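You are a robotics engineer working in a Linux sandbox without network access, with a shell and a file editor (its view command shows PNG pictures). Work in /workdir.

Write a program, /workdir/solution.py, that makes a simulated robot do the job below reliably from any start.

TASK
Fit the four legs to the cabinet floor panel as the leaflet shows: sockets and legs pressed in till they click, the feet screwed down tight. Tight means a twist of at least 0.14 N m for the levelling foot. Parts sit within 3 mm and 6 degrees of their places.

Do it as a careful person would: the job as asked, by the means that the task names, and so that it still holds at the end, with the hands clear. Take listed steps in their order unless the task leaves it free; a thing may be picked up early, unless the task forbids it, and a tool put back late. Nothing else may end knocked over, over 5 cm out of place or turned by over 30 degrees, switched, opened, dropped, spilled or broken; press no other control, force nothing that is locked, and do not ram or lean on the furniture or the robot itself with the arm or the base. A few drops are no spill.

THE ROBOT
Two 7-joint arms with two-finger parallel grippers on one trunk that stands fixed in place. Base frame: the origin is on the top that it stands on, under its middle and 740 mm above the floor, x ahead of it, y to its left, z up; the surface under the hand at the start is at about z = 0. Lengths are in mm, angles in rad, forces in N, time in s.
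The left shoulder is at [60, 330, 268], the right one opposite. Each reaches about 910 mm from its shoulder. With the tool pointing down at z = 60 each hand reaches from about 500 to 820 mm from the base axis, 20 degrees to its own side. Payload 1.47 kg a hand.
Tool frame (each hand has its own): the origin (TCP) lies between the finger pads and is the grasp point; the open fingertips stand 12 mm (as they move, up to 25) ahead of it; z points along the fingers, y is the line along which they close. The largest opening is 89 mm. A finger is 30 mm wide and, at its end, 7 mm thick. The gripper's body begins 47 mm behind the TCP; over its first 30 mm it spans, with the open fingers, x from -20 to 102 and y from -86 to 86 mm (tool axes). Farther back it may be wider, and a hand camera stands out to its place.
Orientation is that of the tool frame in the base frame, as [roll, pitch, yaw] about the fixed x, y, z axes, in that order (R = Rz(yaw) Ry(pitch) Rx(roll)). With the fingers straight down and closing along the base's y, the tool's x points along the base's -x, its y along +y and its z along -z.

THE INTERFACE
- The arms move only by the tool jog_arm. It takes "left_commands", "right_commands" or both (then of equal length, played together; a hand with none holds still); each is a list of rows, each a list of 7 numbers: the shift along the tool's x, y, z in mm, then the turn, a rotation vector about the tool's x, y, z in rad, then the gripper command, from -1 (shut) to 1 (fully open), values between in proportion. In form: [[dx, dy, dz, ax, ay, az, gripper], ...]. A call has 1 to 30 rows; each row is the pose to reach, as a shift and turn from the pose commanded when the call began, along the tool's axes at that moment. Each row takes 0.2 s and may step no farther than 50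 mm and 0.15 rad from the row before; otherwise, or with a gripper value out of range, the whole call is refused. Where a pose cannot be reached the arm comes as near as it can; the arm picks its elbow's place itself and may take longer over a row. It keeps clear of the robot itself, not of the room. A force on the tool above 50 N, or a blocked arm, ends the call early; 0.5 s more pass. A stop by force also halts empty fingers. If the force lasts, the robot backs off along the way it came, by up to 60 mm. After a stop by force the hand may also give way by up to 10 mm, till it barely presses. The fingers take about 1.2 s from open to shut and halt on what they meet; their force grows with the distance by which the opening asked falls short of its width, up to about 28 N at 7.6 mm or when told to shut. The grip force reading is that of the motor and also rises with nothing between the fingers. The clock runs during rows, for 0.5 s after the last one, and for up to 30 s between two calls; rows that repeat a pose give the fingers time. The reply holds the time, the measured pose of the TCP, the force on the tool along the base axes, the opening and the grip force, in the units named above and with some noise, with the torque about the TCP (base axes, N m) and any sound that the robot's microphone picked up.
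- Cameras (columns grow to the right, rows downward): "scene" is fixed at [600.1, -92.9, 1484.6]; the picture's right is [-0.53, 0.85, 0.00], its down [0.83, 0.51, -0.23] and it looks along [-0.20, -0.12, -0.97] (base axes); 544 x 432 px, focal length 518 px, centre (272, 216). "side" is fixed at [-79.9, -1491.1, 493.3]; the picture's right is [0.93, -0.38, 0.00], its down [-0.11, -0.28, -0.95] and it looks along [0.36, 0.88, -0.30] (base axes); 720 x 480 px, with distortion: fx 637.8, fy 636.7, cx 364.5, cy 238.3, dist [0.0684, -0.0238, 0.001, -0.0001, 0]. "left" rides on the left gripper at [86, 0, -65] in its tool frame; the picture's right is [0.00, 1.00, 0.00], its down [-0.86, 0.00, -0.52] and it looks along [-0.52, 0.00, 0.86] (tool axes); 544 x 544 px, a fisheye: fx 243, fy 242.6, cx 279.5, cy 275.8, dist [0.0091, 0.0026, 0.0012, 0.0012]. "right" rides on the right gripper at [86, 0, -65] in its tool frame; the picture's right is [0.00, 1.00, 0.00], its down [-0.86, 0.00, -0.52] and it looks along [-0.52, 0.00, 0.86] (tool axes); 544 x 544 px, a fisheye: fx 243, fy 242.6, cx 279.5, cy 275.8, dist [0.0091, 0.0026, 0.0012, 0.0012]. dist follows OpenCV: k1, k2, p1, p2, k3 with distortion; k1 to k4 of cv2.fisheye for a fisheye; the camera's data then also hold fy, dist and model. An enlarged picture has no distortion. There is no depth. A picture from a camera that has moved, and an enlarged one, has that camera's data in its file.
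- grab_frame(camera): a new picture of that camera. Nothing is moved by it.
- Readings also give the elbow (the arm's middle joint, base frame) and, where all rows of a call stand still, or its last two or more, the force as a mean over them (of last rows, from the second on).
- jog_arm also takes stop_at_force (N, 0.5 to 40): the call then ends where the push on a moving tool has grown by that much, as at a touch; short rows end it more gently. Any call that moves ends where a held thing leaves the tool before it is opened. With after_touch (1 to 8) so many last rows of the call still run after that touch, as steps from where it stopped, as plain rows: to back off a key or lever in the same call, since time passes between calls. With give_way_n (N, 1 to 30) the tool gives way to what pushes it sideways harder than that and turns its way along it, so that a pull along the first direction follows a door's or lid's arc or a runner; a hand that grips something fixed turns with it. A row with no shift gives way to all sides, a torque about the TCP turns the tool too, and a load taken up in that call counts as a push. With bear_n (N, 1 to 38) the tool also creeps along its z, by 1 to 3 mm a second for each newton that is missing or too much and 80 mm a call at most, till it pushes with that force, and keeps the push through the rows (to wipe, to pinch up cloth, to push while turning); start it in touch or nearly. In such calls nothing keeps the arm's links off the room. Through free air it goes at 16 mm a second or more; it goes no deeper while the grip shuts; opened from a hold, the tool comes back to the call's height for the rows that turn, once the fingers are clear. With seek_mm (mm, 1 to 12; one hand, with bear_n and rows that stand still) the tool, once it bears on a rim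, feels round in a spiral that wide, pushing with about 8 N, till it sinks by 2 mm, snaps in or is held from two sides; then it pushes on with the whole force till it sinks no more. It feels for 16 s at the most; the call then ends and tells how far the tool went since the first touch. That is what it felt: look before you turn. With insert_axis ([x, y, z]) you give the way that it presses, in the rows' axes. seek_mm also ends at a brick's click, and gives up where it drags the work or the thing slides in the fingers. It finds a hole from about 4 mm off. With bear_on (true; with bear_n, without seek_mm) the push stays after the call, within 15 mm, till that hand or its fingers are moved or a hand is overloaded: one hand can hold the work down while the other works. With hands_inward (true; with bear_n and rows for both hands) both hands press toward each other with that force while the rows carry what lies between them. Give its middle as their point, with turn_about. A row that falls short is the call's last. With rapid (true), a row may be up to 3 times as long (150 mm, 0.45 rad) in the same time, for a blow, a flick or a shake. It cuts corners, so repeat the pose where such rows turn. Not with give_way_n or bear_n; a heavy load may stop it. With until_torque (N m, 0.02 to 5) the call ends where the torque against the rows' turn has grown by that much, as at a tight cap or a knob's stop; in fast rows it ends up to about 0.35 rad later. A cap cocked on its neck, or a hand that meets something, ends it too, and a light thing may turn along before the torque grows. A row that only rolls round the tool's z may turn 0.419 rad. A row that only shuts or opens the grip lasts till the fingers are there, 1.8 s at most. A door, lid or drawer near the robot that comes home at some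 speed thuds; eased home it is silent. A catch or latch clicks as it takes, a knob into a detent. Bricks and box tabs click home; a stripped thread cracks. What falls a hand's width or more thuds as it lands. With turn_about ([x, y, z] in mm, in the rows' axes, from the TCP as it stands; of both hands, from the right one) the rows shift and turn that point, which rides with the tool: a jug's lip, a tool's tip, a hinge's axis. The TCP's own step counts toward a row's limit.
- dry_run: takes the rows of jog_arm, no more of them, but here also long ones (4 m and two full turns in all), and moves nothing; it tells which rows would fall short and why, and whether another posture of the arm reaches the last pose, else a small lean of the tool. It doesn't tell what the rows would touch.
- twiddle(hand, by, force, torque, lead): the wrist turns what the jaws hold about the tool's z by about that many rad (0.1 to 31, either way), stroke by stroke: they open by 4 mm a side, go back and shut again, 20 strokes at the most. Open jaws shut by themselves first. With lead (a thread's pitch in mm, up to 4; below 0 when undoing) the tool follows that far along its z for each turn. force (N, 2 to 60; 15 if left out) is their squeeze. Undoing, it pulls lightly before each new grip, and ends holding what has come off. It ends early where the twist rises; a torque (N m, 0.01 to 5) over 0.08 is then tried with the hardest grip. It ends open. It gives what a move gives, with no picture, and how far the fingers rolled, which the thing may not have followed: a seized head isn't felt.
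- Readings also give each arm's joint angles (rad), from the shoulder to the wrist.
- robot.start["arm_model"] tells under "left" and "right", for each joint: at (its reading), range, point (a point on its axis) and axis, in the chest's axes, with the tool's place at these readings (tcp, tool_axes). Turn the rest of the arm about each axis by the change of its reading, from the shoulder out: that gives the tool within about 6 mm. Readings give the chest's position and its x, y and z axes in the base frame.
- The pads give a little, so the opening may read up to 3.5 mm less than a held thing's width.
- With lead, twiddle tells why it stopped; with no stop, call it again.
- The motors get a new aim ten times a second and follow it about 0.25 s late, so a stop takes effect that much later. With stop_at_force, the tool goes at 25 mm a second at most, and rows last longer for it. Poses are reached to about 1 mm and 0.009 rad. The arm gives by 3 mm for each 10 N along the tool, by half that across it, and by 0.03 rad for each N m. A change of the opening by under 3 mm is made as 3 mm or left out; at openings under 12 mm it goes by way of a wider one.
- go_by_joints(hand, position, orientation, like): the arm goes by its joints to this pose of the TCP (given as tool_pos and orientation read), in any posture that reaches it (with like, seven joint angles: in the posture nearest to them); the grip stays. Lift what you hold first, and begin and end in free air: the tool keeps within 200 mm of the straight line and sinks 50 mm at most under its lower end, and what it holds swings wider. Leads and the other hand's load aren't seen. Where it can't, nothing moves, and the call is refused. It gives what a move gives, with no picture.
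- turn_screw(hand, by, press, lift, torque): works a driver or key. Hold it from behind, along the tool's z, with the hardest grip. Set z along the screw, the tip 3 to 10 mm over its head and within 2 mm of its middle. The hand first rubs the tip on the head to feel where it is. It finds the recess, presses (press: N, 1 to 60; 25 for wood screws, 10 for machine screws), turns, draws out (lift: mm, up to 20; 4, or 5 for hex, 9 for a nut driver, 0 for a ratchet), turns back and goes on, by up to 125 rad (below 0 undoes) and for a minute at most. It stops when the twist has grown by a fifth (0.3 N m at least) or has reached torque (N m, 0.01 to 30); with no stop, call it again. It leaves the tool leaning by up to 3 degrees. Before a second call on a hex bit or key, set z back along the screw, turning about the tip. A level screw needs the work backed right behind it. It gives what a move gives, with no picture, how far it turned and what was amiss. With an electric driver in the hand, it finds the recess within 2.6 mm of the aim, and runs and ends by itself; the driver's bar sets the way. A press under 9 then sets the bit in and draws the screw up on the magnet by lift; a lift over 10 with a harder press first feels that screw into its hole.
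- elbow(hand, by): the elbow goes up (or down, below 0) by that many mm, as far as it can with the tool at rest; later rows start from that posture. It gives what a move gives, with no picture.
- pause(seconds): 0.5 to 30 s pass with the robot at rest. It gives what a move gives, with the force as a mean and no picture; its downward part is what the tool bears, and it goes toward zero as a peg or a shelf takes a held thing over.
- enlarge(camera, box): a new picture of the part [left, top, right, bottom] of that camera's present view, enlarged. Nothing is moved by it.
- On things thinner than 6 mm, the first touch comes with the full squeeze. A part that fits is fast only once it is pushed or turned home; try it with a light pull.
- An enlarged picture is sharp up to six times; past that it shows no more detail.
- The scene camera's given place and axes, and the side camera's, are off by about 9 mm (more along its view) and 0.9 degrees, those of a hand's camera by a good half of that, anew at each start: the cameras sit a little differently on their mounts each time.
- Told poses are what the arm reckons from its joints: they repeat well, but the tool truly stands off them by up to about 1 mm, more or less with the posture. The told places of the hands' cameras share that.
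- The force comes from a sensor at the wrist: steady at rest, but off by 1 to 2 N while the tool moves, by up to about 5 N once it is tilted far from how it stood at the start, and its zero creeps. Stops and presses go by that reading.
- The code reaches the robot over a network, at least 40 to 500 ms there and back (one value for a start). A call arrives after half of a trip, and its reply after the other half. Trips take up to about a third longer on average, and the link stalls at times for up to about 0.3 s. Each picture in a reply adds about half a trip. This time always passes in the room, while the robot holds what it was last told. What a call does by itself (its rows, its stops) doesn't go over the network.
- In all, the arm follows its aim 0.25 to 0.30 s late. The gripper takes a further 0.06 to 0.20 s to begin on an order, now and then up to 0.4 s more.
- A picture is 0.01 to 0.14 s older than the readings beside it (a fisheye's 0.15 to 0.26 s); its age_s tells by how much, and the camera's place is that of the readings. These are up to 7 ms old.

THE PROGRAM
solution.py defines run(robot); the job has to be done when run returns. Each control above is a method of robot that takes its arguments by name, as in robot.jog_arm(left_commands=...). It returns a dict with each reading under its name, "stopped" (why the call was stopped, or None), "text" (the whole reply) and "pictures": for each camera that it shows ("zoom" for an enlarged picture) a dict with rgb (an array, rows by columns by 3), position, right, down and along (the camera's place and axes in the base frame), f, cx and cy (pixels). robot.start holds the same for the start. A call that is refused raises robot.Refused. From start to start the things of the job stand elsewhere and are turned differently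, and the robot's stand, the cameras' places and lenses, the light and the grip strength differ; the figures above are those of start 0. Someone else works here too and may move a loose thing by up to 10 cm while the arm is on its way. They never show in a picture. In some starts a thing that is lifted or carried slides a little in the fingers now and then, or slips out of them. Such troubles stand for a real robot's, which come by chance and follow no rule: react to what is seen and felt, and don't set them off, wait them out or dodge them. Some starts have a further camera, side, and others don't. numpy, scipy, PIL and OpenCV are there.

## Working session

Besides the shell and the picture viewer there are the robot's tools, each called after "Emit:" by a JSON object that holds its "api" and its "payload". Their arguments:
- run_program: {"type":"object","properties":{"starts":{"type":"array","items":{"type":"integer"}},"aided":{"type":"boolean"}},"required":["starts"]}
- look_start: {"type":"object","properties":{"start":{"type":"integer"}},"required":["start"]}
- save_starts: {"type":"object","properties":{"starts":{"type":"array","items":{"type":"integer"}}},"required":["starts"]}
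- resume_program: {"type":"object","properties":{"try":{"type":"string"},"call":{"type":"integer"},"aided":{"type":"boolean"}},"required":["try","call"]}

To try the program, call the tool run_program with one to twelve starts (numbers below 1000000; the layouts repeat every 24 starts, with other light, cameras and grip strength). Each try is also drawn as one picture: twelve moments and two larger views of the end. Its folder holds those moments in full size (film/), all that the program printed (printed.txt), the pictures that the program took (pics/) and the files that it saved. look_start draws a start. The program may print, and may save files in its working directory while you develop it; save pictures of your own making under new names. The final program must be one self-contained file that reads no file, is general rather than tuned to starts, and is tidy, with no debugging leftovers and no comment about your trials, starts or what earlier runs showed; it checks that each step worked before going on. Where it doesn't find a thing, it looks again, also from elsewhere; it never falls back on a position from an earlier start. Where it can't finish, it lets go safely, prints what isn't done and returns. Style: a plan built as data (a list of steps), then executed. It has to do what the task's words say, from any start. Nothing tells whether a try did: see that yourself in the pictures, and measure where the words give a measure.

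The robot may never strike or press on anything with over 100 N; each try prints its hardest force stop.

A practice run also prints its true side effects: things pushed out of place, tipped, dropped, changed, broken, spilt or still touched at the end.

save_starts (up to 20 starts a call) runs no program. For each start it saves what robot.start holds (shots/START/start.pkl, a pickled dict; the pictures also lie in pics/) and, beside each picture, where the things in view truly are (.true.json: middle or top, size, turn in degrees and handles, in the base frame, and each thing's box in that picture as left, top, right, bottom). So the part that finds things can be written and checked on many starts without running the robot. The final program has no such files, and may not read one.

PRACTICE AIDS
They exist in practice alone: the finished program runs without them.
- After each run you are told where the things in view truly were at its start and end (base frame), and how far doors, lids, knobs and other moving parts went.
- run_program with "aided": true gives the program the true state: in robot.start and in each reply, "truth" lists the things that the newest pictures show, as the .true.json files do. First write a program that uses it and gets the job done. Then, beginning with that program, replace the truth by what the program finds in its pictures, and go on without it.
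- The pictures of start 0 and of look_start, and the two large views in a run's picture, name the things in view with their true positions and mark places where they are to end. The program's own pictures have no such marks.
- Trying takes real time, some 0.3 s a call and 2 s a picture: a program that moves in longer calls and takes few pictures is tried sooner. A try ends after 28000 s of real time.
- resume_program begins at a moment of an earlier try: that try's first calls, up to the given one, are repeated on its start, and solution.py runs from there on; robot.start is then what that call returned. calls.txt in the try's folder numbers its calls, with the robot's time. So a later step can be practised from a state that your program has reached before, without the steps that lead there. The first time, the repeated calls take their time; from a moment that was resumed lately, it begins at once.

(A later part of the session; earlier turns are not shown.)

```bash
cd /workdir && cat src/50_rig.py && sed -n 1,300p src/60_job.py
```

```text
# -------------------------------------------------------------- the controls

class Rig:
    """The robot's controls, in terms of poses."""

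    def __init__(self, robot):
        self.robot = robot
        self.readings = dict(robot.start)
        self.openings = {hand: OPEN for hand in HANDS}
        # Where the hand camera's told place puts the tool, against the tool's own reading.
        self.offsets = {hand: np.zeros(3) for hand in HANDS}
        self.clicks = 0

    def call(self, name, **arguments):
        try:
            reply = getattr(self.robot, name)(**arguments)
        except self.robot.Refused as refusal:
            raise Setback(f'{name} was refused: {refusal}') from None
        self.readings.update(reply)
        self.clicks += len(re.findall('snap|click', str(reply.get('heard', ''))))
        return reply

    def joints(self, hand):
        return np.array(self.readings[f'{hand}_joint angles'], float)

    def width(self, hand):
        return self.readings[f'{hand}_gripper_width']

    def pose(self, hand):
        turn = Rotation.from_euler('xyz', self.readings[f'{hand}_orientation']).as_rotvec()
        return pose_of(self.readings[f'{hand}_tool_pos'] + self.offsets[hand], turn)

    def picture(self, camera):
        """A picture taken with the arms at rest."""
        self.call('pause', seconds=0.5)
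        picture = self.call('grab_frame', camera=camera)['pictures'][camera]
        if camera in HANDS:
            self.offsets[camera] += picture['position'] - (self.pose(camera) @ CAMERA)[:3, 3]
        return picture

    def jog(self, hand, steps, **options):
        rows = [[*map(float, step), 2 * float(self.openings[hand]) / OPEN - 1] for step in steps]
        return self.call('jog_arm', **{f'{hand}_commands': rows}, **options)

    def move(self, hand, goal, stride=30.0, **options):
        """Go straight to a pose."""
        way = inverse(self.pose(hand)) @ goal
        step = np.append(way[:3, 3], turn_of(way))
        count = min(int(max(length(step[:3]) / stride, length(step[3:]) / 0.12)) + 1, 30)
        return self.jog(hand, np.outer(np.arange(1, count + 1) / count, step), **options)

    def shift(self, hand, shift, **options):
        return self.move(hand, shifted(self.pose(hand), shift), **options)

    def roll(self, hand, last_joint):
        """Turn the hand about its own axis till the last joint reads so."""
        turn = (last_joint - self.joints(hand)[6]) * MIRROR[hand][1]
        count = int(abs(turn) / 0.3) + 1
        return self.jog(hand, np.outer(np.arange(1, count + 1) / count, (0, 0, 0, 0, 0, turn)))

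    def grip(self, hand, opening):
        self.openings[hand] = opening
        return self.jog(hand, np.zeros((1, 6)))

    def bear(self, hand, force, rows=3, shift=(0, 0, 0), **options):
        """Press straight down, at rest or while shifting."""
        axes = self.pose(hand)[:3, :3]
        steps = np.outer(np.arange(1, rows + 1) / rows, (*(shift @ axes), 0, 0, 0))
        return self.jog(hand, steps, bear_n=force, insert_axis=(-axes[2]).tolist(), **options)

    def go(self, hand, joints):
        """Go to a posture by the joints; a way that is refused is gone in shorter steps."""
        pose, start = tool_pose(hand, joints), self.joints(hand)
        try:
            return self.call('go_by_joints', hand=hand, position=pose[:3, 3].tolist(), like=joints.tolist(),
                             orientation=Rotation.from_matrix(pose[:3, :3]).as_euler('xyz').tolist())
        except Setback:
            if np.abs(joints - start).max() < 0.25:
                return self.move(hand, pose)
        reply = self.go(hand, (start + joints) / 2)
        stuck = np.abs(joints - self.joints(hand)).max() > 0.8 * np.abs(joints - start).max()
        return reply if reply['stopped'] or stuck else self.go(hand, joints)


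# ------------------------------------------------------------------- the job

NEAR = 340.0        # a part that was seen from nearer than this can be taken
TOUCH = 5.0         # N
PUSH = 38.0         # N
MOST_TURN = 32.0    # a foot is tight after about three turns
Load = namedtuple('Load', 'hand part grasp')


def overlap(one, other):
    """Whether two sightings are of the same part, because they take up the same room."""
    a, b = (part_spheres(part.shape, part.pose) for part in (one, other))
    return (length(a[:, None, :3] - b[:, :3]) < 0.7 * (a[:, 3:] + b[:, 3])).any()


class Job:
    """The steps of the plan. Each checks its result, and raises Setback if it is wanting."""

    def __init__(self, robot):
        self.rig, self.scene = Rig(robot), Scene()
        self.planner = Planner(self.scene, self.rig)
        self.mounts = {camera: np.zeros(6) for camera in (*HANDS, 'scene')}
        self.load = None
        self.seen = np.zeros(GRID.shape[:2], bool)
        self.doubts = []
        self.early_views = [self.view(camera, robot.start['pictures'][camera]) for camera in self.mounts]

    # Looking

    def body(self, hand):
        if self.load and self.load.hand == hand:
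            return Body(hand, self.rig.width(hand), part_spheres(self.load.part.shape, self.load.grasp.pose))
        return Body(hand, self.rig.width(hand))

    def view(self, camera, picture):
        spheres = [self.body(hand).spheres(self.rig.joints(hand)) for hand in HANDS]
        spheres += [beads(start, end, radius) for start, end, radius in fixed_cylinders() if end[2] > 20]
        return View(camera, picture, np.concatenate(spheres), self.mounts[camera])

    def close_view(self, hand, picture):
        """A view of what is right before a hand, where only that hand can be in the way."""
        spheres = hand_spheres(round(self.rig.width(hand)))
        return View(hand, picture, np.c_[apply(self.rig.pose(hand), spheres[:, :3]), spheres[:, 3]], self.mounts[hand])

    def look(self, camera):
        return self.view(camera, self.rig.picture(camera))

    def map_room(self):
        scene, views = self.scene, self.early_views
        scene.bench = find_bench(views)
        scene.panel = find_panel(views, scene.inset(scene.bench, BENCH, at_height(GRID, 0)) > 100)
        scene.leaflet, scene.bench = find_leaflet(views, scene)

    def follow_panel(self, view):
        """Bring the panel's pose up to date; tells whether this view shows it well."""
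        scene = self.scene
        view.hide(view.hull(scene.leaflet_corners()))
        panel, support, hits = refine_panel(view, scene, scene.panel, (12, 6, 3, 2))
        if support < 0.45 and hits > 50 * support:
            guess = find_panel([view, self.look('scene')], length(GRID - scene.panel[:2, 3]) < 160)
            guess = guess @ flat_pose(0, 0, np.pi * round((yaw_of(scene.panel) - yaw_of(guess)) / np.pi))
            panel, support, hits = refine_panel(view, scene, guess, (24, 14, 6, 3, 2))
        if support < 0.45 or hits * support < 20:
            return False
        scene.panel = panel
        return True

    def notice(self, view):
        """Bring the list of loose parts up to date."""
        scene, eye = self.scene, view.pose[:3, 3]
        finder = PartFinder(view, scene)
        cells = at_height(GRID, 20)
        shown = view.sample(finder.known, view.project(cells)) & (length(cells - eye) < 0.8 * SIGHT)
        self.seen |= shown
        gone = [part for part in scene.loose
                if length(part.middle - eye) < max(part.distance, 0.8 * SIGHT) and finder.is_gone(part)]
        scene.loose = [part for part in scene.loose if part not in gone]
        scene.clutter += [xy for xy in finder.clutter() if all(length(xy - old) > 40 for old in scene.clutter)]
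        for xy in scene.clutter:
            finder.explain(CLUTTER, flat_pose(*xy, 0))
        parts, doubts = finder.search(SIGHT)
        for part in parts:
            same = [old for old in scene.loose if overlap(old, part)]
            plausible = part.distance < NEAR or scene.inset(scene.bench, BENCH, part.middle) > 10
            if plausible and all(part.distance < max(old.distance, NEAR) for old in same):
                part.failures = max((old.failures for old in same), default=0)
                scene.loose = [old for old in scene.loose if old not in same] + [part]
        doubts += [part.middle for part in gone if part.distance < SIGHT]
        self.doubts += [doubt for doubt in doubts if scene.inset(scene.bench, BENCH, doubt) > 10]

    def observe(self, hand):
        view = self.look(hand)
        self.follow_panel(view)
        self.notice(view)

    def visit(self, point, heights=(170, 240)):
        """Look at a place with the hand that gets there best, if one does."""
        planner, options = self.planner, []
        for hand in HANDS:
            station = planner.viewpoint(hand, point, heights)
            if station:
                cost = station.cost + 0.5 * self.is_parked(hand) + 3 * (not planner.is_handy(hand, station.low))
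                options.append((cost, hand, station.low))
        if options:
            _, hand, posture = min(options, key=lambda option: option[0])
            self.go_empty(hand, posture)
            self.observe(hand)

    def unseen_place(self):
        """The middle of the largest stretch of bench that has not been looked at, or None."""
        scene, cells = self.scene, at_height(GRID, 0)
        possible = (scene.inset(scene.bench, BENCH, cells) > 40) & (scene.inset(scene.leaflet, LEAFLET, cells) < 0)
        reach = np.minimum(*(length(GRID - shoulder(hand)[:2]) for hand in HANDS))
        possible &= (reach > 70) & (reach < 950) & (length(GRID) > 60)
        unseen = cv2.erode((possible & ~self.seen).astype(np.float32), disc(1))
        amount = cv2.GaussianBlur(unseen, (0, 0), 7) * unseen * np.exp(-length(cells - scene.panel[:3, 3]) / 400)
        return cells.reshape(-1, 3)[np.argmax(amount)] if amount.any() else None

    def lacks(self, kind):
        """Whether too few parts of a kind are known, or none that could be taken."""
        needed = sum(kind not in fitted for fitted in self.scene.fitted)
        known = [part for part in self.scene.loose if part.kind == kind and part.distance < 0.8 * SIGHT]
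        return needed > 0 and (len(known) < needed or all(part.failures >= 3 for part in known))

    def search(self, kinds):
        """Look round till all the parts of these kinds are known."""
        scene, visited = self.scene, []
        for _ in range(16):
            if not any(map(self.lacks, kinds)):
                return
            known = [part.middle for part in scene.loose if part.distance < 0.8 * SIGHT]
            leads = [part.middle for part in scene.loose if part.distance >= 0.8 * SIGHT]
            leads += [doubt for doubt in self.doubts if all(length(doubt - place) > 60 for place in known)]
            leads = [lead for lead in leads if all(length(lead - place) > 70 for place in visited)]
            last = self.rig.pose(min(HANDS, key=self.is_parked))[:3, 3]
            place = min(leads, key=lambda lead: length(lead - last)) if leads else self.unseen_place()
            if place is None:
                self.seen[:] = False
                break
            visited.append(place)
            self.seen |= length(GRID - place[:2]) < 50
            self.visit(place)
            self.doubts = [doubt for doubt in self.doubts if length(doubt - place) > 70]

    # Moving

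    def confirm(self, hand, reply):
        """Make sure that a move through free air went through, and that the load is still in the hand."""
        if reply['stopped']:
            self.rig.call('pause', seconds=1.0)
        self.confirm_load(hand)
        if reply['stopped']:
            raise Setback(f"the {hand} arm stopped: {reply['stopped']}")

    def confirm_load(self, hand):
        if self.load and self.load.hand == hand and self.rig.width(hand) < self.load.grasp.width - 8:
            kind = self.load.part.kind
            self.release(hand)
            self.seen[:] = False
            self.doubts = [self.rig.pose(hand)[:3, 3] * (1, 1, 0)]
            raise Setback(f'a {kind} has slipped out of the {hand} hand')

    def travel(self, hand, goal):
        """Go to a posture by a clear way, which is planned anew where the arm strays from it."""
        rig, body = self.rig, self.body(hand)

        def stray(posture):
            return length(body.centres(rig.joints(hand)) - body.centres(posture))

        for _ in range(6):
            if stray(goal).max() < 6:
                return
            route = self.planner.route(body, goal)
            for stop in [stop for a, b in zip(route, route[1:]) for stop in pieces(hand, a, b)]:
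                self.confirm(hand, rig.go(hand, stop))
                if stray(stop).max() > 60:
                    break
            if stray(goal)[body.link == 7].max() < 15 and stray(goal).max() < 150:
                return
        self.planner.barred[hand].append(goal)
        raise Setback(f'the {hand} arm does not take up the posture asked for')

    def is_parked(self, hand):
        return np.abs(self.rig.joints(hand) - self.planner.parking[hand]).max() < 0.3

    def park(self, hand):
        if not self.is_parked(hand):
            self.travel(hand, self.planner.parking[hand])

    def go_empty(self, hand, goal):
        """Bring a hand to a posture and open it, with the other one out of its way."""
        self.park(OTHER[hand])
        self.travel(hand, goal)
        if self.rig.openings[hand] < OPEN:
            self.rig.grip(hand, OPEN)

    def release(self, hand):
        if self.load:
            self.load = None
            self.rig.grip(hand, min(self.rig.width(hand) + 16, OPEN))

    def let_go(self, hand, back):
        self.release(hand)
        # After a press the commanded pose lies deep in the work, so the first row has to be long.
        self.confirm(hand, self.rig.shift(hand, back, stride=48))

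    # Handling

    def sight(self, hand, pick, planned):
        """See a part afresh from above it, and from elsewhere too if that view is not clear."""
        scene = self.scene

        def sighting():
            part = next((part for part in scene.loose if overlap(part, planned)), None)
            if not part:
                raise Setback(f'the {planned.kind} is not where it was')
            return part

        self.go_empty(hand, pick.high)
        planned.distance = np.inf
        self.observe(hand)
        if sighting().distance > NEAR:
            self.visit(sighting().middle, (130, 180))
            if planned in scene.loose:
                scene.loose.remove(planned)
            if sighting().distance > NEAR * (1 + planned.failures / 2):
                raise Setback(f'the {planned.kind} is not clearly seen')
            self.go_empty(hand, pick.high)
        return sighting()

    def take(self, transfer):
        rig, scene, planner = self.rig, self.scene, self.planner
        hand, planned, grasp, pick = transfer.hand, transfer.part, transfer.grasp, transfer.pick
        planned.failures += 1
        part = self.sight(hand, pick, planned)
        change = part.pose @ inverse(planned.pose)
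        goal = change @ pick.pose
        if (part.kind != planned.kind or length(part.middle - planned.middle) > 25 or length(turn_of(change)) > 0.3
                or planner.hand_gaps([goal], [pick.back], (grasp.width, transfer.opening),
                                     planner.solids(hand, skip_part=part)).min() < 0):
            part.failures -= 0.5
            raise Setback(f'the {part.kind} has to be taken in another way')
        rig.openings[hand] = transfer.opening
        rig.move(hand, shifted(goal, 0.6 * pick.back), stride=10)
        if rig.move(hand, goal, stop_at_force=TOUCH + 1)['stopped']:
            rig.move(hand, shifted(goal, pick.back))
            raise Setback(f'the hand met something on its way to the {part.kind}')
        held = inverse(rig.pose(hand)) @ part.pose
        rig.grip(hand, 0.0)
        if abs(rig.width(hand) - grasp.width) > 4.5:
            rig.grip(hand, max(transfer.opening, rig.width(hand)))
            rig.shift(hand, pick.back)
            rig.grip(hand, OPEN)
            self.observe(hand)
            raise Setback(f'the fingers did not close on the {part.kind}')
        # The fingers centre the part between them.
        held = pose_of((held[0, 3], 0, held[2, 3]), (0, np.arctan2(held[0, 2], held[2, 2]), 0))
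        scene.loose.remove(part)
        self.load = Load(hand, part, grasp._replace(pose=held))
        self.confirm(hand, rig.shift(hand, pick.back, stride=20))

    def roll_closer(self, transfer):
        """Lay the edges of the fingers on a leg, and roll it toward the arm under them."""
        rig, hand, planned, pick = self.rig, transfer.hand, transfer.part, transfer.pick
        part = self.sight(hand, pick, planned)
        if length(part.pose[:3, 3] - planned.pose[:3, 3]) > 15:
            return
        goal = shifted(pick.pose, part.middle - planned.middle)
        overhang = fingertip(transfer.opening) - apply(inverse(goal) @ part.pose, GRIPS['leg'][0][1] * UP)[2]
        fingers = goal[:3, 2]
        rig.openings[hand] = transfer.opening
        rig.move(hand, shifted(goal, 0.3 * pick.back), stride=10)
        if rig.move(hand, shifted(goal, -6 * UP), stride=3, stop_at_force=TOUCH - 2)['stopped']:
            way = -(fingers + fingers * (1, 1, 0) / length(fingers[:2])) * overhang
            rig.bear(hand, TOUCH - 1, rows=20, shift=way)
        self.let_go(hand, pick.back)
        part.distance = 1.2 * NEAR
        rig.grip(hand, OPEN)
        self.observe(hand)

    def put_down(self, place):
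        rig, (hand, part, grasp) = self.rig, self.load
        self.travel(hand, place.high)
        rig.move(hand, shifted(place.pose, -4 * UP), stop_at_force=TOUCH)
        self.confirm_load(hand)
        part.pose = place.pose @ grasp.pose
        part.rest = int(np.argmin(np.abs(np.sin(RESTS[part.kind]) - part.pose[2, 2])))
        part.distance, part.failures = 1.2 * NEAR, 0
        self.scene.loose.append(part)
        self.let_go(hand, place.back)

    def fetch(self, kind, hole):
        """Get a part into a hand that can fit it, moving it about first where need be."""
        for _ in range(7):
            self.search([kind])
            transfer = self.planner.transfer(kind, hole)
            if transfer.grasp is None:
                self.roll_closer(transfer)
                continue
            self.take(transfer)
```

```bash
cd /workdir && sed -n 300,560p src/60_job.py; cat src/90_dev.py; cat build.py
```

```text
            self.take(transfer)
            if transfer.spot is None:
                return transfer
            self.put_down(transfer.place)
        raise Setback(f'no {kind} has come to lie handy')

    def check_hold(self, picture):
        """See how the load sits between the fingers."""
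        hand, part, grasp = self.load
        self.confirm_load(hand)
        view = self.close_view(hand, picture)
        held, support, hits = find_hold(view, part.shape, grasp.pose, -self.rig.pose(hand)[2, :3])
        if part.kind == 'leg':
            end_for_end = pose_of(part.shape[-1][1] * UP, (0, np.pi, 0))
            turned, turned_support, turned_hits = refine_hold(view, part.shape, grasp.pose @ end_for_end)
            if turned_support > support + 0.15 and turned_hits > 15:
                self.load = Load(hand, part, grasp._replace(pose=turned))
                raise Setback('the leg is held the wrong way round')
        if support > 0.45 and hits > 15:
            self.load = Load(hand, part, grasp._replace(pose=held))

    def aim(self, hole):
        """Look at hole and load; returns the tool's pose that holds the part upright there, its end at height 0."""
        rig, hand = self.rig, self.load.hand
        picture = rig.picture(hand)
        self.check_hold(picture)
        if not self.follow_panel(self.view(hand, picture)):
            raise Setback('the panel is not where it was')
        pose = rig.pose(hand) @ self.load.grasp.pose
        lean = np.cross(pose[:3, 2], UP)
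        pose = pose_of(turn=lean / np.sinc(np.arcsin(length(lean)) / np.pi)) @ pose
        pose[:3, 3] = self.scene.hole_pose(hole)[:3, 3]
        return pose @ inverse(self.load.grasp.pose)

    def insert(self, place, hole):
        """Lower the load into a hole, feeling for it where need be."""
        rig, (hand, part, _) = self.rig, self.load
        entry = ENTRY[part.kind]

        def depth():
            self.confirm_load(hand)
            return entry - (rig.pose(hand) @ self.load.grasp.pose)[2, 3]

        for _ in range(4):
            self.travel(hand, place.high)
            goal = self.aim(hole)
            if length(goal[:2, 3] - place.pose[:2, 3]) < 20 and length(turn_of(inverse(goal) @ place.pose)) < 0.2:
                rig.move(hand, shifted(goal, (entry + 35) * UP), stride=10)
                if not rig.move(hand, shifted(goal, (entry + 5) * UP), stop_at_force=TOUCH)['stopped']:
                    rig.move(hand, shifted(goal, (entry + 4) * UP))
                    rig.move(hand, shifted(goal, (SEAT[part.kind] - 3) * UP), stride=3, stop_at_force=TOUCH)
                if -4 < depth() < 5:
                    rig.bear(hand, 10, rows=8)
                if -4 < depth() < 5:
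                    rig.bear(hand, 10 if part.kind == 'foot' else PUSH, seek_mm=5)
                if depth() > 5:
                    return
                self.confirm(hand, rig.shift(hand, 50 * UP, stride=48))
            place = self.planner.hole_station(hand, part.kind, hole, self.load.grasp)
            if not place:
                break
        raise Setback(f'the {part.kind} does not go into hole {hole + 1}')

    def press(self, hand, clicks):
        """Press down till there is a further click; tells whether there was."""
        for _ in range(2):
            if self.rig.clicks == clicks:
                self.rig.bear(hand, PUSH, rows=15)
        return self.rig.clicks > clicks

    def screw(self, hand, hole):
        """Turn the foot between the fingers stroke by stroke; tells whether it got tight."""
        rig = self.rig
        start, stroke = self.planner.stroke(hand, hole, rig.joints(hand))
        self.release(hand)
        for _ in range(int(MOST_TURN / max(stroke, 0.7))):
            self.confirm(hand, rig.roll(hand, start))
            reply = rig.call('twiddle', hand=hand, by=max(stroke, 0.3), force=20, torque=TIGHT, lead=THREAD_PITCH)
            rig.openings[hand] = rig.width(hand)
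            if reply['stopped']:
                return 'rose to the torque' in reply['stopped']
        return False

    def fasten_again(self, kind, hole):
        """Press a part that stands in its hole home from above, or screw it down."""
        rig, planner = self.rig, self.planner
        grasp = grasp_of(Part(kind, 0, np.eye(4)), 0.0)
        places = [(planner.hole_station(hand, kind, hole, grasp), hand) for hand in HANDS]
        if not any(place for place, _ in places):
            raise Setback(f'no hand reaches hole {hole + 1} from above')
        place, hand = min((option for option in places if option[0]), key=lambda option: option[0].cost)
        self.go_empty(hand, place.high)
        rig.shift(hand, 35 * UP)
        if not self.follow_panel(self.look(hand)):
            raise Setback('the panel is not where it was')
        goal = place.pose.copy()
        goal[:2, 3] = self.scene.hole_pose(hole)[:2, 3]
        rig.openings[hand] = {'socket': 30.0, 'leg': 13.0, 'foot': OPEN}[kind]
        rig.move(hand, shifted(goal, place.back), stride=5)
        rig.move(hand, shifted(goal, 4 * UP), stop_at_force=TOUCH)
        return hand, self.screw(hand, hole) if kind == 'foot' else self.press(hand, rig.clicks)

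    def inspect(self, hand, kind, hole):
        """Look at a part that was just put into a hole; returns how far it stands over its seat, or None if unclear."""
        scene = self.scene
        self.rig.grip(hand, OPEN)
        picture = self.rig.picture(hand)
        view = self.view(hand, picture)
        self.follow_panel(view)
        error, support = seat_error(self.close_view(hand, picture), scene, hole)
        scene.fitted[hole].remove(kind)
        if support > 0.5 or not PartFinder(view, scene).is_gone(Part(kind, 0, scene.hole_pose(hole, SEAT[kind]))):
            scene.fitted[hole].append(kind)
        self.notice(view)
        if kind not in scene.fitted[hole]:
            raise Setback(f'the {kind} has not stayed in hole {hole + 1}')
        return error if support > 0.5 else None

    # The steps

    def survey(self):
        """Turn each hand once round to find the bench, the leaflet and the panel; then park the arms."""
        rig, planner = self.rig, self.planner
        self.map_room()
        for hand in HANDS:
            rise = planner.rise_to_turn(hand)
            if rise is not None:
                self.confirm(hand, rig.shift(hand, rise * UP))
                for last_joint in np.array([2.35, 0.8, -0.8, -2.35]) * np.copysign(1, rig.joints(hand)[6]):
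                    self.confirm(hand, rig.roll(hand, last_joint))
                    self.early_views.append(self.look(hand))
        self.map_room()
        planner.choose_parking()
        for hand in sorted(HANDS, key=lambda hand: -length(rig.pose(hand)[:3, 3] - shoulder(OTHER[hand]))):
            self.park(hand)
        self.early_views.append(self.look('scene'))
        self.map_room()

    def calibrate(self, hand):
        """Find how a hand's camera sits on its mount, by looking at the panel from all sides."""
        scene = self.scene
        holes = apply(scene.panel, HOLES)
        middle, nearest = holes.mean(0), holes[np.argmin(length(holes - shoulder(hand)))]
        target = middle + (nearest - middle) * np.clip((length((middle - shoulder(hand))[:2]) - 430) / 200, 0, 1)
        views = []
        for quarter, heights in enumerate(((150, 190), (220, 260)) * 2):
            station = self.planner.viewpoint(hand, target, heights, quarter * np.pi / 2 + np.array([-0.3, 0, 0.3]))
            if station:
                self.go_empty(hand, station.low)
                views.append(self.look(hand))
                views[-1].hide(views[-1].hull(scene.leaflet_corners()))
        if not views:
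            raise Setback(f'the {hand} hand does not get to see the panel')
        mount, panel, support, hits = calibrate(views, scene)
        if support < 0.55 or hits < 120:
            self.early_views = self.early_views[-8:] + views + [self.look('scene')]
            self.map_room()
            raise Setback(f'the {hand} camera does not find the edges of the panel')
        self.mounts[hand], scene.panel = mount, panel
        self.early_views += views
        for view in self.early_views:
            view.mount(self.mounts[view.camera])
        scene.leaflet = find_leaflet(self.early_views, scene)[0]

    def find_parts(self):
        while self.early_views:
            view = self.early_views.pop()
            if view.camera in HANDS:
                view.hide(view.hull(self.scene.leaflet_corners()))
                self.notice(view)
        self.search(SHAPES)

    def fit(self, kind, hole):
        """Bring a part to a hole, make it fast, and see that it sits at its height."""
        rig, scene = self.rig, self.scene
        self.recover()
        again = kind in scene.fitted[hole]
        if again:
            hand, fast = self.fasten_again(kind, hole)
        else:
            transfer = self.fetch(kind, hole)
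            hand, clicks = transfer.hand, rig.clicks
            self.insert(transfer.place, hole)
            scene.fitted[hole].append(kind)
            fast = self.screw(hand, hole) if kind == 'foot' else self.press(hand, clicks)
        self.let_go(hand, 95 * UP)
        error = self.inspect(hand, kind, hole)
        if error is not None and error > 2.5:
            raise Setback(f'the {kind} stands {error:.0f} mm over its seat in hole {hole + 1}')
        # A part that was home already gives no second click.
        if not fast and not (again and kind != 'foot' and error is not None and error < 1.5):
            raise Setback(f'the {kind} in hole {hole + 1} is not fast')

    def clear_hands(self):
        for hand in sorted(HANDS, key=self.is_parked):
            self.park(hand)

    def recover(self):
        """After a setback, put down whatever is in the hand."""
        if self.load:
            place = self.planner.refuge(*self.load)
            if not place:
                raise Setback(f'there is no place for the {self.load.part.kind}')
            self.put_down(place)

    def give_up(self):
        """Lower what is still in the hand till it touches, let go of it, and take the hands away."""
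        if self.load:
            hand = self.load.hand
            self.rig.shift(hand, -self.rig.pose(hand)[2, 3] * UP, stop_at_force=TOUCH)
            self.let_go(hand, HOVER * UP)
        self.clear_hands()


Step = namedtuple('Step', 'text action arguments')
PLAN = [
    Step('find the panel', Job.survey, ()),
    *(Step(f'calibrate the {hand} camera', Job.calibrate, (hand,)) for hand in HANDS),
    Step('find the parts', Job.find_parts, ()),
    *(Step(f'press in socket {hole + 1}', Job.fit, ('socket', hole)) for hole in range(len(HOLES))),
    *(Step(f'press in leg {hole + 1}', Job.fit, ('leg', hole)) for hole in range(len(HOLES))),
    *(Step(f'screw down foot {hole + 1}', Job.fit, ('foot', hole)) for hole in range(len(HOLES))),
    Step('take the hands away', Job.clear_hands, ()),
]
STAND_DOWN = [Step('put down the load', Job.recover, ()), Step('let go', Job.give_up, ())]
ATTEMPTS = 10


def carry_out(job, step):
    """Try a step till it works; tells whether it did."""
    for _ in range(ATTEMPTS):
        try:
            step.action(job, *step.arguments)
            return True
        except (Setback, ValueError, cv2.error) as setback:
            print(f'{step.text}: {setback}')
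    return False


def run(robot):
    job = Job(robot)
    for number, step in enumerate(PLAN):
        if not carry_out(job, step):
            for last_step in STAND_DOWN:
                carry_out(job, last_step)
            print('Not done:', '; '.join(step.text for step in PLAN[number:]))
            return
        print('Done:', step.text)
# ---- development logging only
import time as _time
np.set_printoptions(suppress=True, linewidth=220, precision=2)
_T0 = _time.time()
import builtins as _b
_LOG = open('log.txt', 'w')
def print(*a):
    _b.print(*a, file=_LOG, flush=True)
    if not str(a[0]).startswith((' ', '==', 'Done')): _b.print(f'#{_N[0]}', *a)
_N = [0, 0]
_KIND = {'corner socket': 'socket', 'threaded leg': 'leg', 'levelling foot': 'foot'}
_TRUTH = [None]
_call = Rig.call
def _logged(self, name, **k):
    t = _time.time(); _N[0] += 1
    hand = k.get('hand') or ('left' if 'left_commands' in k else 'right' if 'right_commands' in k else None)
    try:
        r = _call(self, name, **k)
    except Setback as e:
        print(f'  #{_N[0]} {name} REFUSED', e, k); raise
    if 'truth' in r: _TRUTH[0] = r['truth']
    if name == 'grab_frame':
        _N[1] += 1; print(f'  #{_N[0]} pic {_N[1]} {k["camera"]}')
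    elif hand:
        o = {a: b for a, b in k.items() if a in ('stop_at_force', 'bear_n', 'seek_mm', 'by', 'torque')}
        p = self.pose(hand)
        line = f'  #{_N[0]} t{r["t"]:.0f} {name[:3]} {hand[0]} {p[:3,3].round(1)} tilt{np.degrees(np.arccos(np.clip(-p[2,2],-1,1))):.0f} w{self.width(hand)} F{r[hand+"_force"]} {o or ""}'
        if name == 'twiddle': line += f' q{self.joints(hand)}'
        if name == 'go_by_joints':
            line += f' q{self.joints(hand)} dq{np.abs(self.joints(hand)-k["like"]).max():.2f} dp{length(p[:3,3]-k["position"]):.1f}'
        for key in r:
            if key in ('heard', 'fingers rolled', 'strokes') or 'since the first' in key: line += f' {key[-14:]}={r[key]}'
        if r['stopped']: line += ' STOP ' + str(r['stopped'])[:130].replace('the force on the tool changed by as much as was asked', 'touch').split('; the commanded')[0]
        print(line)
    elif r.get('heard'): print('  heard', r['heard'])
    return r
Rig.call = _logged
def _wrap(owner, name, show):
    f = owner[name] if isinstance(owner, dict) else getattr(owner, name)
    def g(*a, **k):
        t = _time.time(); r = f(*a, **k); s = show(r, *a, **k)
        if s: print(f'    {name} ({_time.time()-t:.1f}s)', s)
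        return r
    if isinstance(owner, dict): owner[name] = g
    else: setattr(owner, name, g)
def _flat(p): return f'({p[0,3]:.1f},{p[1,3]:.1f},{np.degrees(yaw_of(p)):.1f})'
def _part(p):
    s = f'{p.kind[0]}{p.rest}({p.middle[0]:.0f},{p.middle[1]:.0f}' + ('' if p.standing else f',{np.degrees(yaw_of(p.pose)):.0f}') + f')r{p.distance:.0f}'
    things = [t for t in _TRUTH[0] or [] if t['name'] in _KIND]
    if things:
        t = min(things, key=lambda t: length(p.middle[:2] - t['centre'][:2]))
        s += f'e{length(p.middle[:2] - t["centre"][:2]):.1f}' + ('' if _KIND[t['name']] == p.kind else '!!')
    return s
_G = globals()
_wrap(Job, 'map_room', lambda r, j: f'bench{_flat(j.scene.bench)} panel{_flat(j.scene.panel)} leaflet{_flat(j.scene.leaflet)}')
_wrap(_G, 'calibrate', lambda r, v, s: f'{len(v)} views mount {r[0][:3]} {np.degrees(r[0][3:])} panel{_flat(r[1])} sup {r[2]:.2f} hits {r[3]:.0f}')
_wrap(_G, 'refine_panel', lambda r, v, s, p, sp: f'{_flat(r[0])} moved {length(apply(r[0],HOLES)-apply(p,HOLES)).max():.1f} sup {r[1]:.2f} hits {r[2]:.0f}')
_wrap(_G, 'find_hold', lambda r, v, s, h, d: f'end {h[:3,3]} d {r[0][:3,3]-h[:3,3]} tilt {np.degrees(turn_of(r[0]@inverse(h))[1]):.1f} sup {r[1]:.2f} hits {r[2]:.0f}')
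_wrap(_G, 'seat_error', lambda r, *a: f'{r[0]:.1f} sup {r[1]:.2f}')
_wrap(PartFinder, 'search', lambda r, *a: ' '.join(map(_part, r[0])))
_wrap(Job, 'notice', lambda r, j, v: f' | loose {"".join(sorted(p.kind[0] for p in j.scene.loose))} doubts {len(j.doubts)}')
_wrap(Planner, 'stroke', lambda r, p, h, k, j: f'{r[0]:.1f} {r[1]:.1f}' if (j == p.rig.joints(h)).all() else '')
_wrap(Job, 'visit', lambda r, j, p, *a: f'{p.round()}')
_wrap(Planner, 'transfer', lambda r, p, k, h: f'{r.hand} {_part(r.part)} angle {np.degrees(r.grasp.angle) if r.grasp else 999:.0f} open {r.opening} cost {r.cost:.1f} hole {p.scene.hole_pose(h)[:2,3]} spot {None if r.spot is None else r.spot[:3,3]}')
_carry = carry_out
def carry_out(job, step):
    print(f'== {step.text} (call {_N[0]}, real {_time.time()-_T0:.0f}s)')
    return _carry(job, step)

import pickle as _pickle
_REC = []
_pic = Rig.picture
def _picture(self, camera):
    p = _pic(self, camera); j = _JOB[0]; sc = j.scene
    _REC.append(dict(n=_N[1], call=_N[0], camera=camera, picture={k: v for k, v in p.items() if k != 'rgb'}, truth=_TRUTH[0],
        readings={k: v for k, v in self.readings.items() if k.startswith(('left_', 'right_'))}, offsets={h: self.offsets[h].copy() for h in HANDS}, mounts=dict(j.mounts),
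        bench=sc.bench, leaflet=sc.leaflet, panel=sc.panel, fitted=[list(f) for f in sc.fitted], clutter=list(sc.clutter),
        loose=[(q.kind, q.rest, q.pose, q.distance) for q in sc.loose],
        load=j.load and (j.load.hand, j.load.part.kind, tuple(j.load.grasp))))
    _pickle.dump(_REC, open('rec.pkl', 'wb'))
    return p
Rig.picture = _picture
_JOB = []
_init = Job.__init__
def _job(self, robot):
    _JOB.append(self); _init(self, robot)
Job.__init__ = _job
import glob,sys
def source(dev=False):
    s=''.join(open(f).read() for f in sorted(glob.glob('/workdir/src/[0-8]*.py')))
    if dev: s+='\n\n'+open('/workdir/src/90_dev.py').read()
    return s
if __name__=='__main__':
    open('/workdir/solution.py','w').write(source('dev' in sys.argv))
```

```bash
cd /workdir && cat t_plan.py; cat t_self.py; cat t_hold2.py; cat replay.py; cat edit.py; cat dg.py; cat lg.sh
```

```text
from build import source
exec(source())
from truth import *
import time,pickle,sys
W=pickle.load(open('worlds.pkl','rb'))
KIND={'corner socket':'socket','threaded leg':'leg','levelling foot':'foot'}
class FakeRig:
    def __init__(s,st): s.q={h:np.array(st[h+'_joint angles']) for h in HANDS}
    def joints(s,h): return s.q[h]
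def true_scene(i):
    sc=Scene();sc.bench,sc.leaflet,sc.panel=W[i if i else 24]
    seen={}
    for k in (i,i+24):
      if k<40:
        for t in truth(k):
            if not any(n==t['name'] and length(np.subtract(c,t['centre']))<20 for n,c in seen): seen[(t['name'],tuple(t['centre']))]=t
    for t in seen.values():
        x,y=t['centre'][:2];a=np.radians(t['yaw'])
        if t['name'] in KIND: sc.loose.append(Part(KIND[t['name']],0,resting_pose(KIND[t['name']],0,(x,y),a,0)))
        elif 'panel' in t['name']: sc.panel=flat_pose(x,y,a)
        elif 'leaflet' in t['name']: sc.leaflet=flat_pose(x,y,a+np.pi*round((yaw_of(sc.leaflet)-a)/np.pi))
    return sc
def simulate(i,verbose=False):
    sc=true_scene(i);rig=FakeRig(start(i));P=Planner(sc,rig);P.choose_parking();out=[];t0=time.time();npc=0;tv=[0,0];zmax=[]
    for h in HANDS: rig.q[h]=P.parking[h]
    def go(body,q):
        nonlocal npc
        r=P.route(body,q);zs=max(link_frames(np.linspace(a,b,9))[1][:,7,2].max() for a,b in zip(r,r[1:]));zmax.append(int(zs));npc+=sum(len(pieces(body.hand,a,b)) for a,b in zip(r,r[1:]));tv[0]+=np.abs(np.diff(r,axis=0)).sum(0)@LEVERS/1000;tv[1]+=np.abs(r[0]-r[-1])@LEVERS/1000;assert np.allclose(r[-1],q);rig.q[body.hand]=q
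    for kind in SHAPES:
        for hole in range(4):
            if not any(p.kind==kind for p in sc.loose): out.append('NONE');sc.fitted[hole].append(kind);continue
            try:
              for _ in range(8):
                t=time.time();T=P.transfer(kind,hole);h=T.hand
                if T.grasp is None:
                    ov=fingertip(33)-apply(inverse(T.pick.pose),apply(T.part.pose,38*UP))[2]; out.append(f'ROLL{ov:.0f}'); go(Body(h),T.pick.high)
                    d=(shoulder(h)-T.part.middle)*(1,1,0); T.part.pose=shifted(T.part.pose,d/length(d)*ov*.8); continue
                out.append(f"{kind[0]}{h[0].upper()}{np.degrees(T.grasp.angle):.0f}{'*' if T.spot is not None else ''}({T.cost:.1f})")
                if verbose: print(out[-1],T.part.middle.round(),T.opening,T.pick.low.round(2),T.place.low.round(2),'%.1f'%(time.time()-t))
                if length(rig.q[OTHER[h]]-P.parking[OTHER[h]])>.1: go(Body(OTHER[h]),P.parking[OTHER[h]])
                go(Body(h),T.pick.high);sc.loose.remove(T.part)
                go(Body(h,T.grasp.width,part_spheres(T.part.shape,T.grasp.pose)),T.place.high)
                if T.spot is None: break
                sc.loose.append(Part(kind,int(np.argmin(np.abs(np.sin(RESTS[kind])-T.spot[2,2]))),T.spot))
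            except Setback as e: out.append('FAIL '+str(e))
            sc.fitted[hole].append(kind)
    print(i,sorted(zmax)[-3:],'%.0fs'%(time.time()-t0),npc,'%.0f/%.0f'%tuple(tv),[round(P.parking[h][0],1).item() for h in HANDS],' '.join(out),flush=True)
if __name__=='__main__':
    print(np.round(CAMERA,3)) if len(sys.argv)<3 else 0
    for i in map(int,sys.argv[1:]): simulate(i,len(sys.argv)<3)
from t_plan import *
import glob,re,ast
np.set_printoptions(suppress=True,precision=2,linewidth=200)
ok=[];bad=[]
for f in glob.glob('runs/02*/log.txt')+glob.glob('runs/01[5-9]*/printed.txt')+glob.glob('runs/020*/printed.txt'):
    w=89
    for l in open(f):
        m=re.search(r' go_ ([lr]) .* w([\d.]+) .* q\[(.*?)\]',l)
        if m: w=float(m.group(2)); ok.append((m.group(1),w,np.array(m.group(3).split(),float)))
        if 'REFUSED' in l and 'no way there' in l:
            k=ast.literal_eval(l[l.index('{'):]); bad.append((k['hand'][0],w,np.array(k['like'])))
fixed=Solids([planes(np.eye(4),[(0,0,1,-1e3)])],list(MAST),np.zeros((0,4)))
base=Solids([planes(np.eye(4),[(0,0,1,-1e3)])],list(BASE),np.zeros((0,4)))
def feats(h,w,q):
    b=Body('right',w); c=b.centres(q); r=b.radius; L=b.link; out=[]
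    cam=(L==7)&(b.local[:,0]>45)
    def g(A,B): return (length(c[A][:,None]-c[B])-r[A][:,None]-r[B]).min()
    out=[(fixed.distance(c[L>0])-r[L>0]).min(),(base.distance(c[L>2])-r[L>2]).min(),g(L>=5,L<=2),g(L==4,L<=1),g(cam,(L==3)|(L==4)),g((L==7)&~cam,(L==3)|(L==4)),g(L==6,(L==3)|(L==4))]
    return np.array(out)
if __name__=='__main__':
    O=np.array([feats(*x) for x in ok]); print(len(O),'mast base wrist-upper fore-sh cam-fore hand-fore l6-fore'); 
    for p in (0,0.1,0.5,2,10): print(p,np.percentile(O,p,axis=0).round())
    seen=set()
    for x in bad:
        key=tuple(np.round(x[2]*2))
        if key not in seen: seen.add(key); print(x[0],x[1],x[2],feats(*x).round())
    Q=np.array([x[2] for x in ok]); print('accepted with q6<0.3:'); 
    s=Q[(Q[:,5]<0.35)]; print(len(s)); print(s[np.argsort(s[:,5])][::max(1,len(s)//14)])
from replay import *
import time
for a in sys.argv[1:]:
  for d in sorted(glob.glob(f'runs/{a}*')):
    run,rec,P=load(d[5:]+'/')
    out=[]
    for r in rec:
        if not r['load']: continue
        j,pic=job_at(r,P); h,part,g=j.load
        if h!=r['camera']: continue
        v=j.close_view(h,pic); a0=refine_hold(v,part.shape,g.pose)
        if a0[1]<0.7:
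            t=time.time(); res=find_hold(v,part.shape,g.pose,-j.rig.pose(h)[2,:3])
            print(d[5:],r['n'],part.kind,round(np.degrees(g.angle)),'%.2f/%.0f -> %.2f/%.0f'%(*a0[1:],*res[1:]),res[0][:3,3]-g.pose[:3,3],'%.1f'%np.degrees(turn_of(res[0]@inverse(g.pose))[1]),'%.1fs'%(time.time()-t))
import sys,glob,pickle,os
import numpy as np
from PIL import Image
import build, mm
np.set_printoptions(suppress=True, linewidth=200, precision=2)
S={}
exec(build.source(),S)
globals().update({k:v for k,v in S.items() if not k.startswith('__')})
class FakeRobot:
    start={}
    class Refused(Exception): pass
def load(run):
    run=glob.glob(f'runs/{run}*')[0]
    rec=pickle.load(open(glob.glob(run+'/**/rec.pkl',recursive=True)[0],'rb'))
    return run,rec,mm.pics(run)
def job_at(r,P):
    j=Job.__new__(Job)
    j.rig=Rig(FakeRobot()); j.rig.readings=dict(r['readings']); j.rig.offsets=r['offsets']
    j.scene=sc=Scene(); sc.bench,sc.leaflet,sc.panel,sc.fitted,sc.clutter=r['bench'],r['leaflet'],r['panel'],r['fitted'],list(r['clutter'])
    sc.loose=[Part(*q) for q in r['loose']]
    j.mounts=r['mounts']; j.load=None
    if r['load']:
        h,k,g=r['load']; j.load=Load(h,Part(k,0,np.eye(4)),Grasp(*g))
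    j.seen=np.zeros(GRID.shape[:2],bool); j.doubts=[]
    pic=dict(r['picture']); pic['rgb']=np.array(Image.open(P[r['n']-1]).convert('RGB'))
    return j,pic
if __name__=='__main__':
    run,rec,P=load(sys.argv[1])
    for n in sys.argv[2:]:
        r=[x for x in rec if x['n']==int(n)][0]
        j,pic=job_at(r,P)
        v=j.view(r['camera'],pic); j.follow_panel(v)
        f0=PartFinder.refine
        def ref(self,*a):
            f=f0(self,*a); s=self.shares(f.part)
            print('   ',a[0],a[1],np.round(a[2]),round(np.degrees(a[3])),'->',f.part.middle.round(),f'score {f.score:.2f} area {f.area} shown {s[0]:.2f} filled {s[1]:.2f} spill {s[2]:.2f}')
            return f
        PartFinder.refine=ref
        print(n,'level',v.level,'clutter',j.scene.clutter)
        j.notice(v); print([(p.kind,p.rest,p.middle.round(),p.distance) for p in j.scene.loose],j.doubts)
        PartFinder.refine=f0
        F=PartFinder(v,j.scene)
        im=pic['rgb'].copy(); im[~F.known]//=3; im[F.patch]=(255,0,0)
        Image.fromarray(im).save('m2.png')
def sub(p,*pairs):
    p='/workdir/src/'+p
    s=open(p).read()
    for a,b in pairs:
        assert s.count(a)==1,(p,a,s.count(a))
        s=s.replace(a,b)
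    open(p,'w').write(s)
def between(p,a,b,new):
    p='/workdir/src/'+p
    s=open(p).read()
    assert s.count(a)==1,(a,s.count(a))
    i=s.index(a); j=s.index(b,i+1)
    open(p,'w').write(s[:i]+new+s[j:])
import sys,glob,re,os
for a in sys.argv[1:]:
  for run in sorted(glob.glob(f'runs/{a}*')):
    L=open(run+('/log.txt' if os.path.exists(run+'/log.txt') else '/printed.txt')).read().split('\n'); out=[]; seat=[]; last=None; nref=0; call=''
    for l in L:
        m=re.match(r'  (#\d+) ',l)
        if m: call=m.group(1)
        if 'seat_error' in l: seat.append('/'.join(l.split()[2::2]))
        elif l and not l.startswith((' ','==','Done')):
            if l!=last: out.append(f'{call} {l[:150]}')
            last=l
        elif 'REFUSED' in l: nref+=1
        elif 'STOP' in l and 'touch' not in l and 'rose to the torque' not in l: out.append(re.sub(r' q\[.*?\]','',l)[:260])
        elif 'seek_mm' in l: out.append(l[:170])
        elif 'heard' in l and 'heard=snap' not in l: out.append(re.sub(r' q\[.*?\]','',l)[:200])
        elif 'find_hold' in l:
            m=re.search(r' d \[(.*?)\] tilt (\S+) sup (\S+)',l); d=[float(x) for x in m.group(1).split()]
            if float(m.group(3))<0.55 or (max(map(abs,d))>3 or abs(float(m.group(2)))>3): out.append(call+l[:150])
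    n=sum('Done' in l for l in L); v=sum('visit' in l for l in L); b=sum("'bear_n': 10}" in l for l in L); sp=sum('spot [' in l for l in L)
    print(f'## {run[5:]} done {n}/17 {call} visits {v} stops {sp} softbear {b} refused {nref} seat',' '.join(seat))
    for o in out[:25]: print('   ',o)
#!/bin/bash
f=$(ls runs/$1/log.txt runs/$1/printed.txt 2>/dev/null | head -1)
awk -v a="$2" -v b="$3" '{ if (match($0,/^  #[0-9]+ /)) n=substr($0,4,RLENGTH-4)+0; if (n>=a && n<=b) print }' $f | grep -v "${5:-refine_panel}" | sed 's/ q\[[^]]*\] dq/ dq/; s/the force on the tool/F/' | cut -c1-${4:-200}
```

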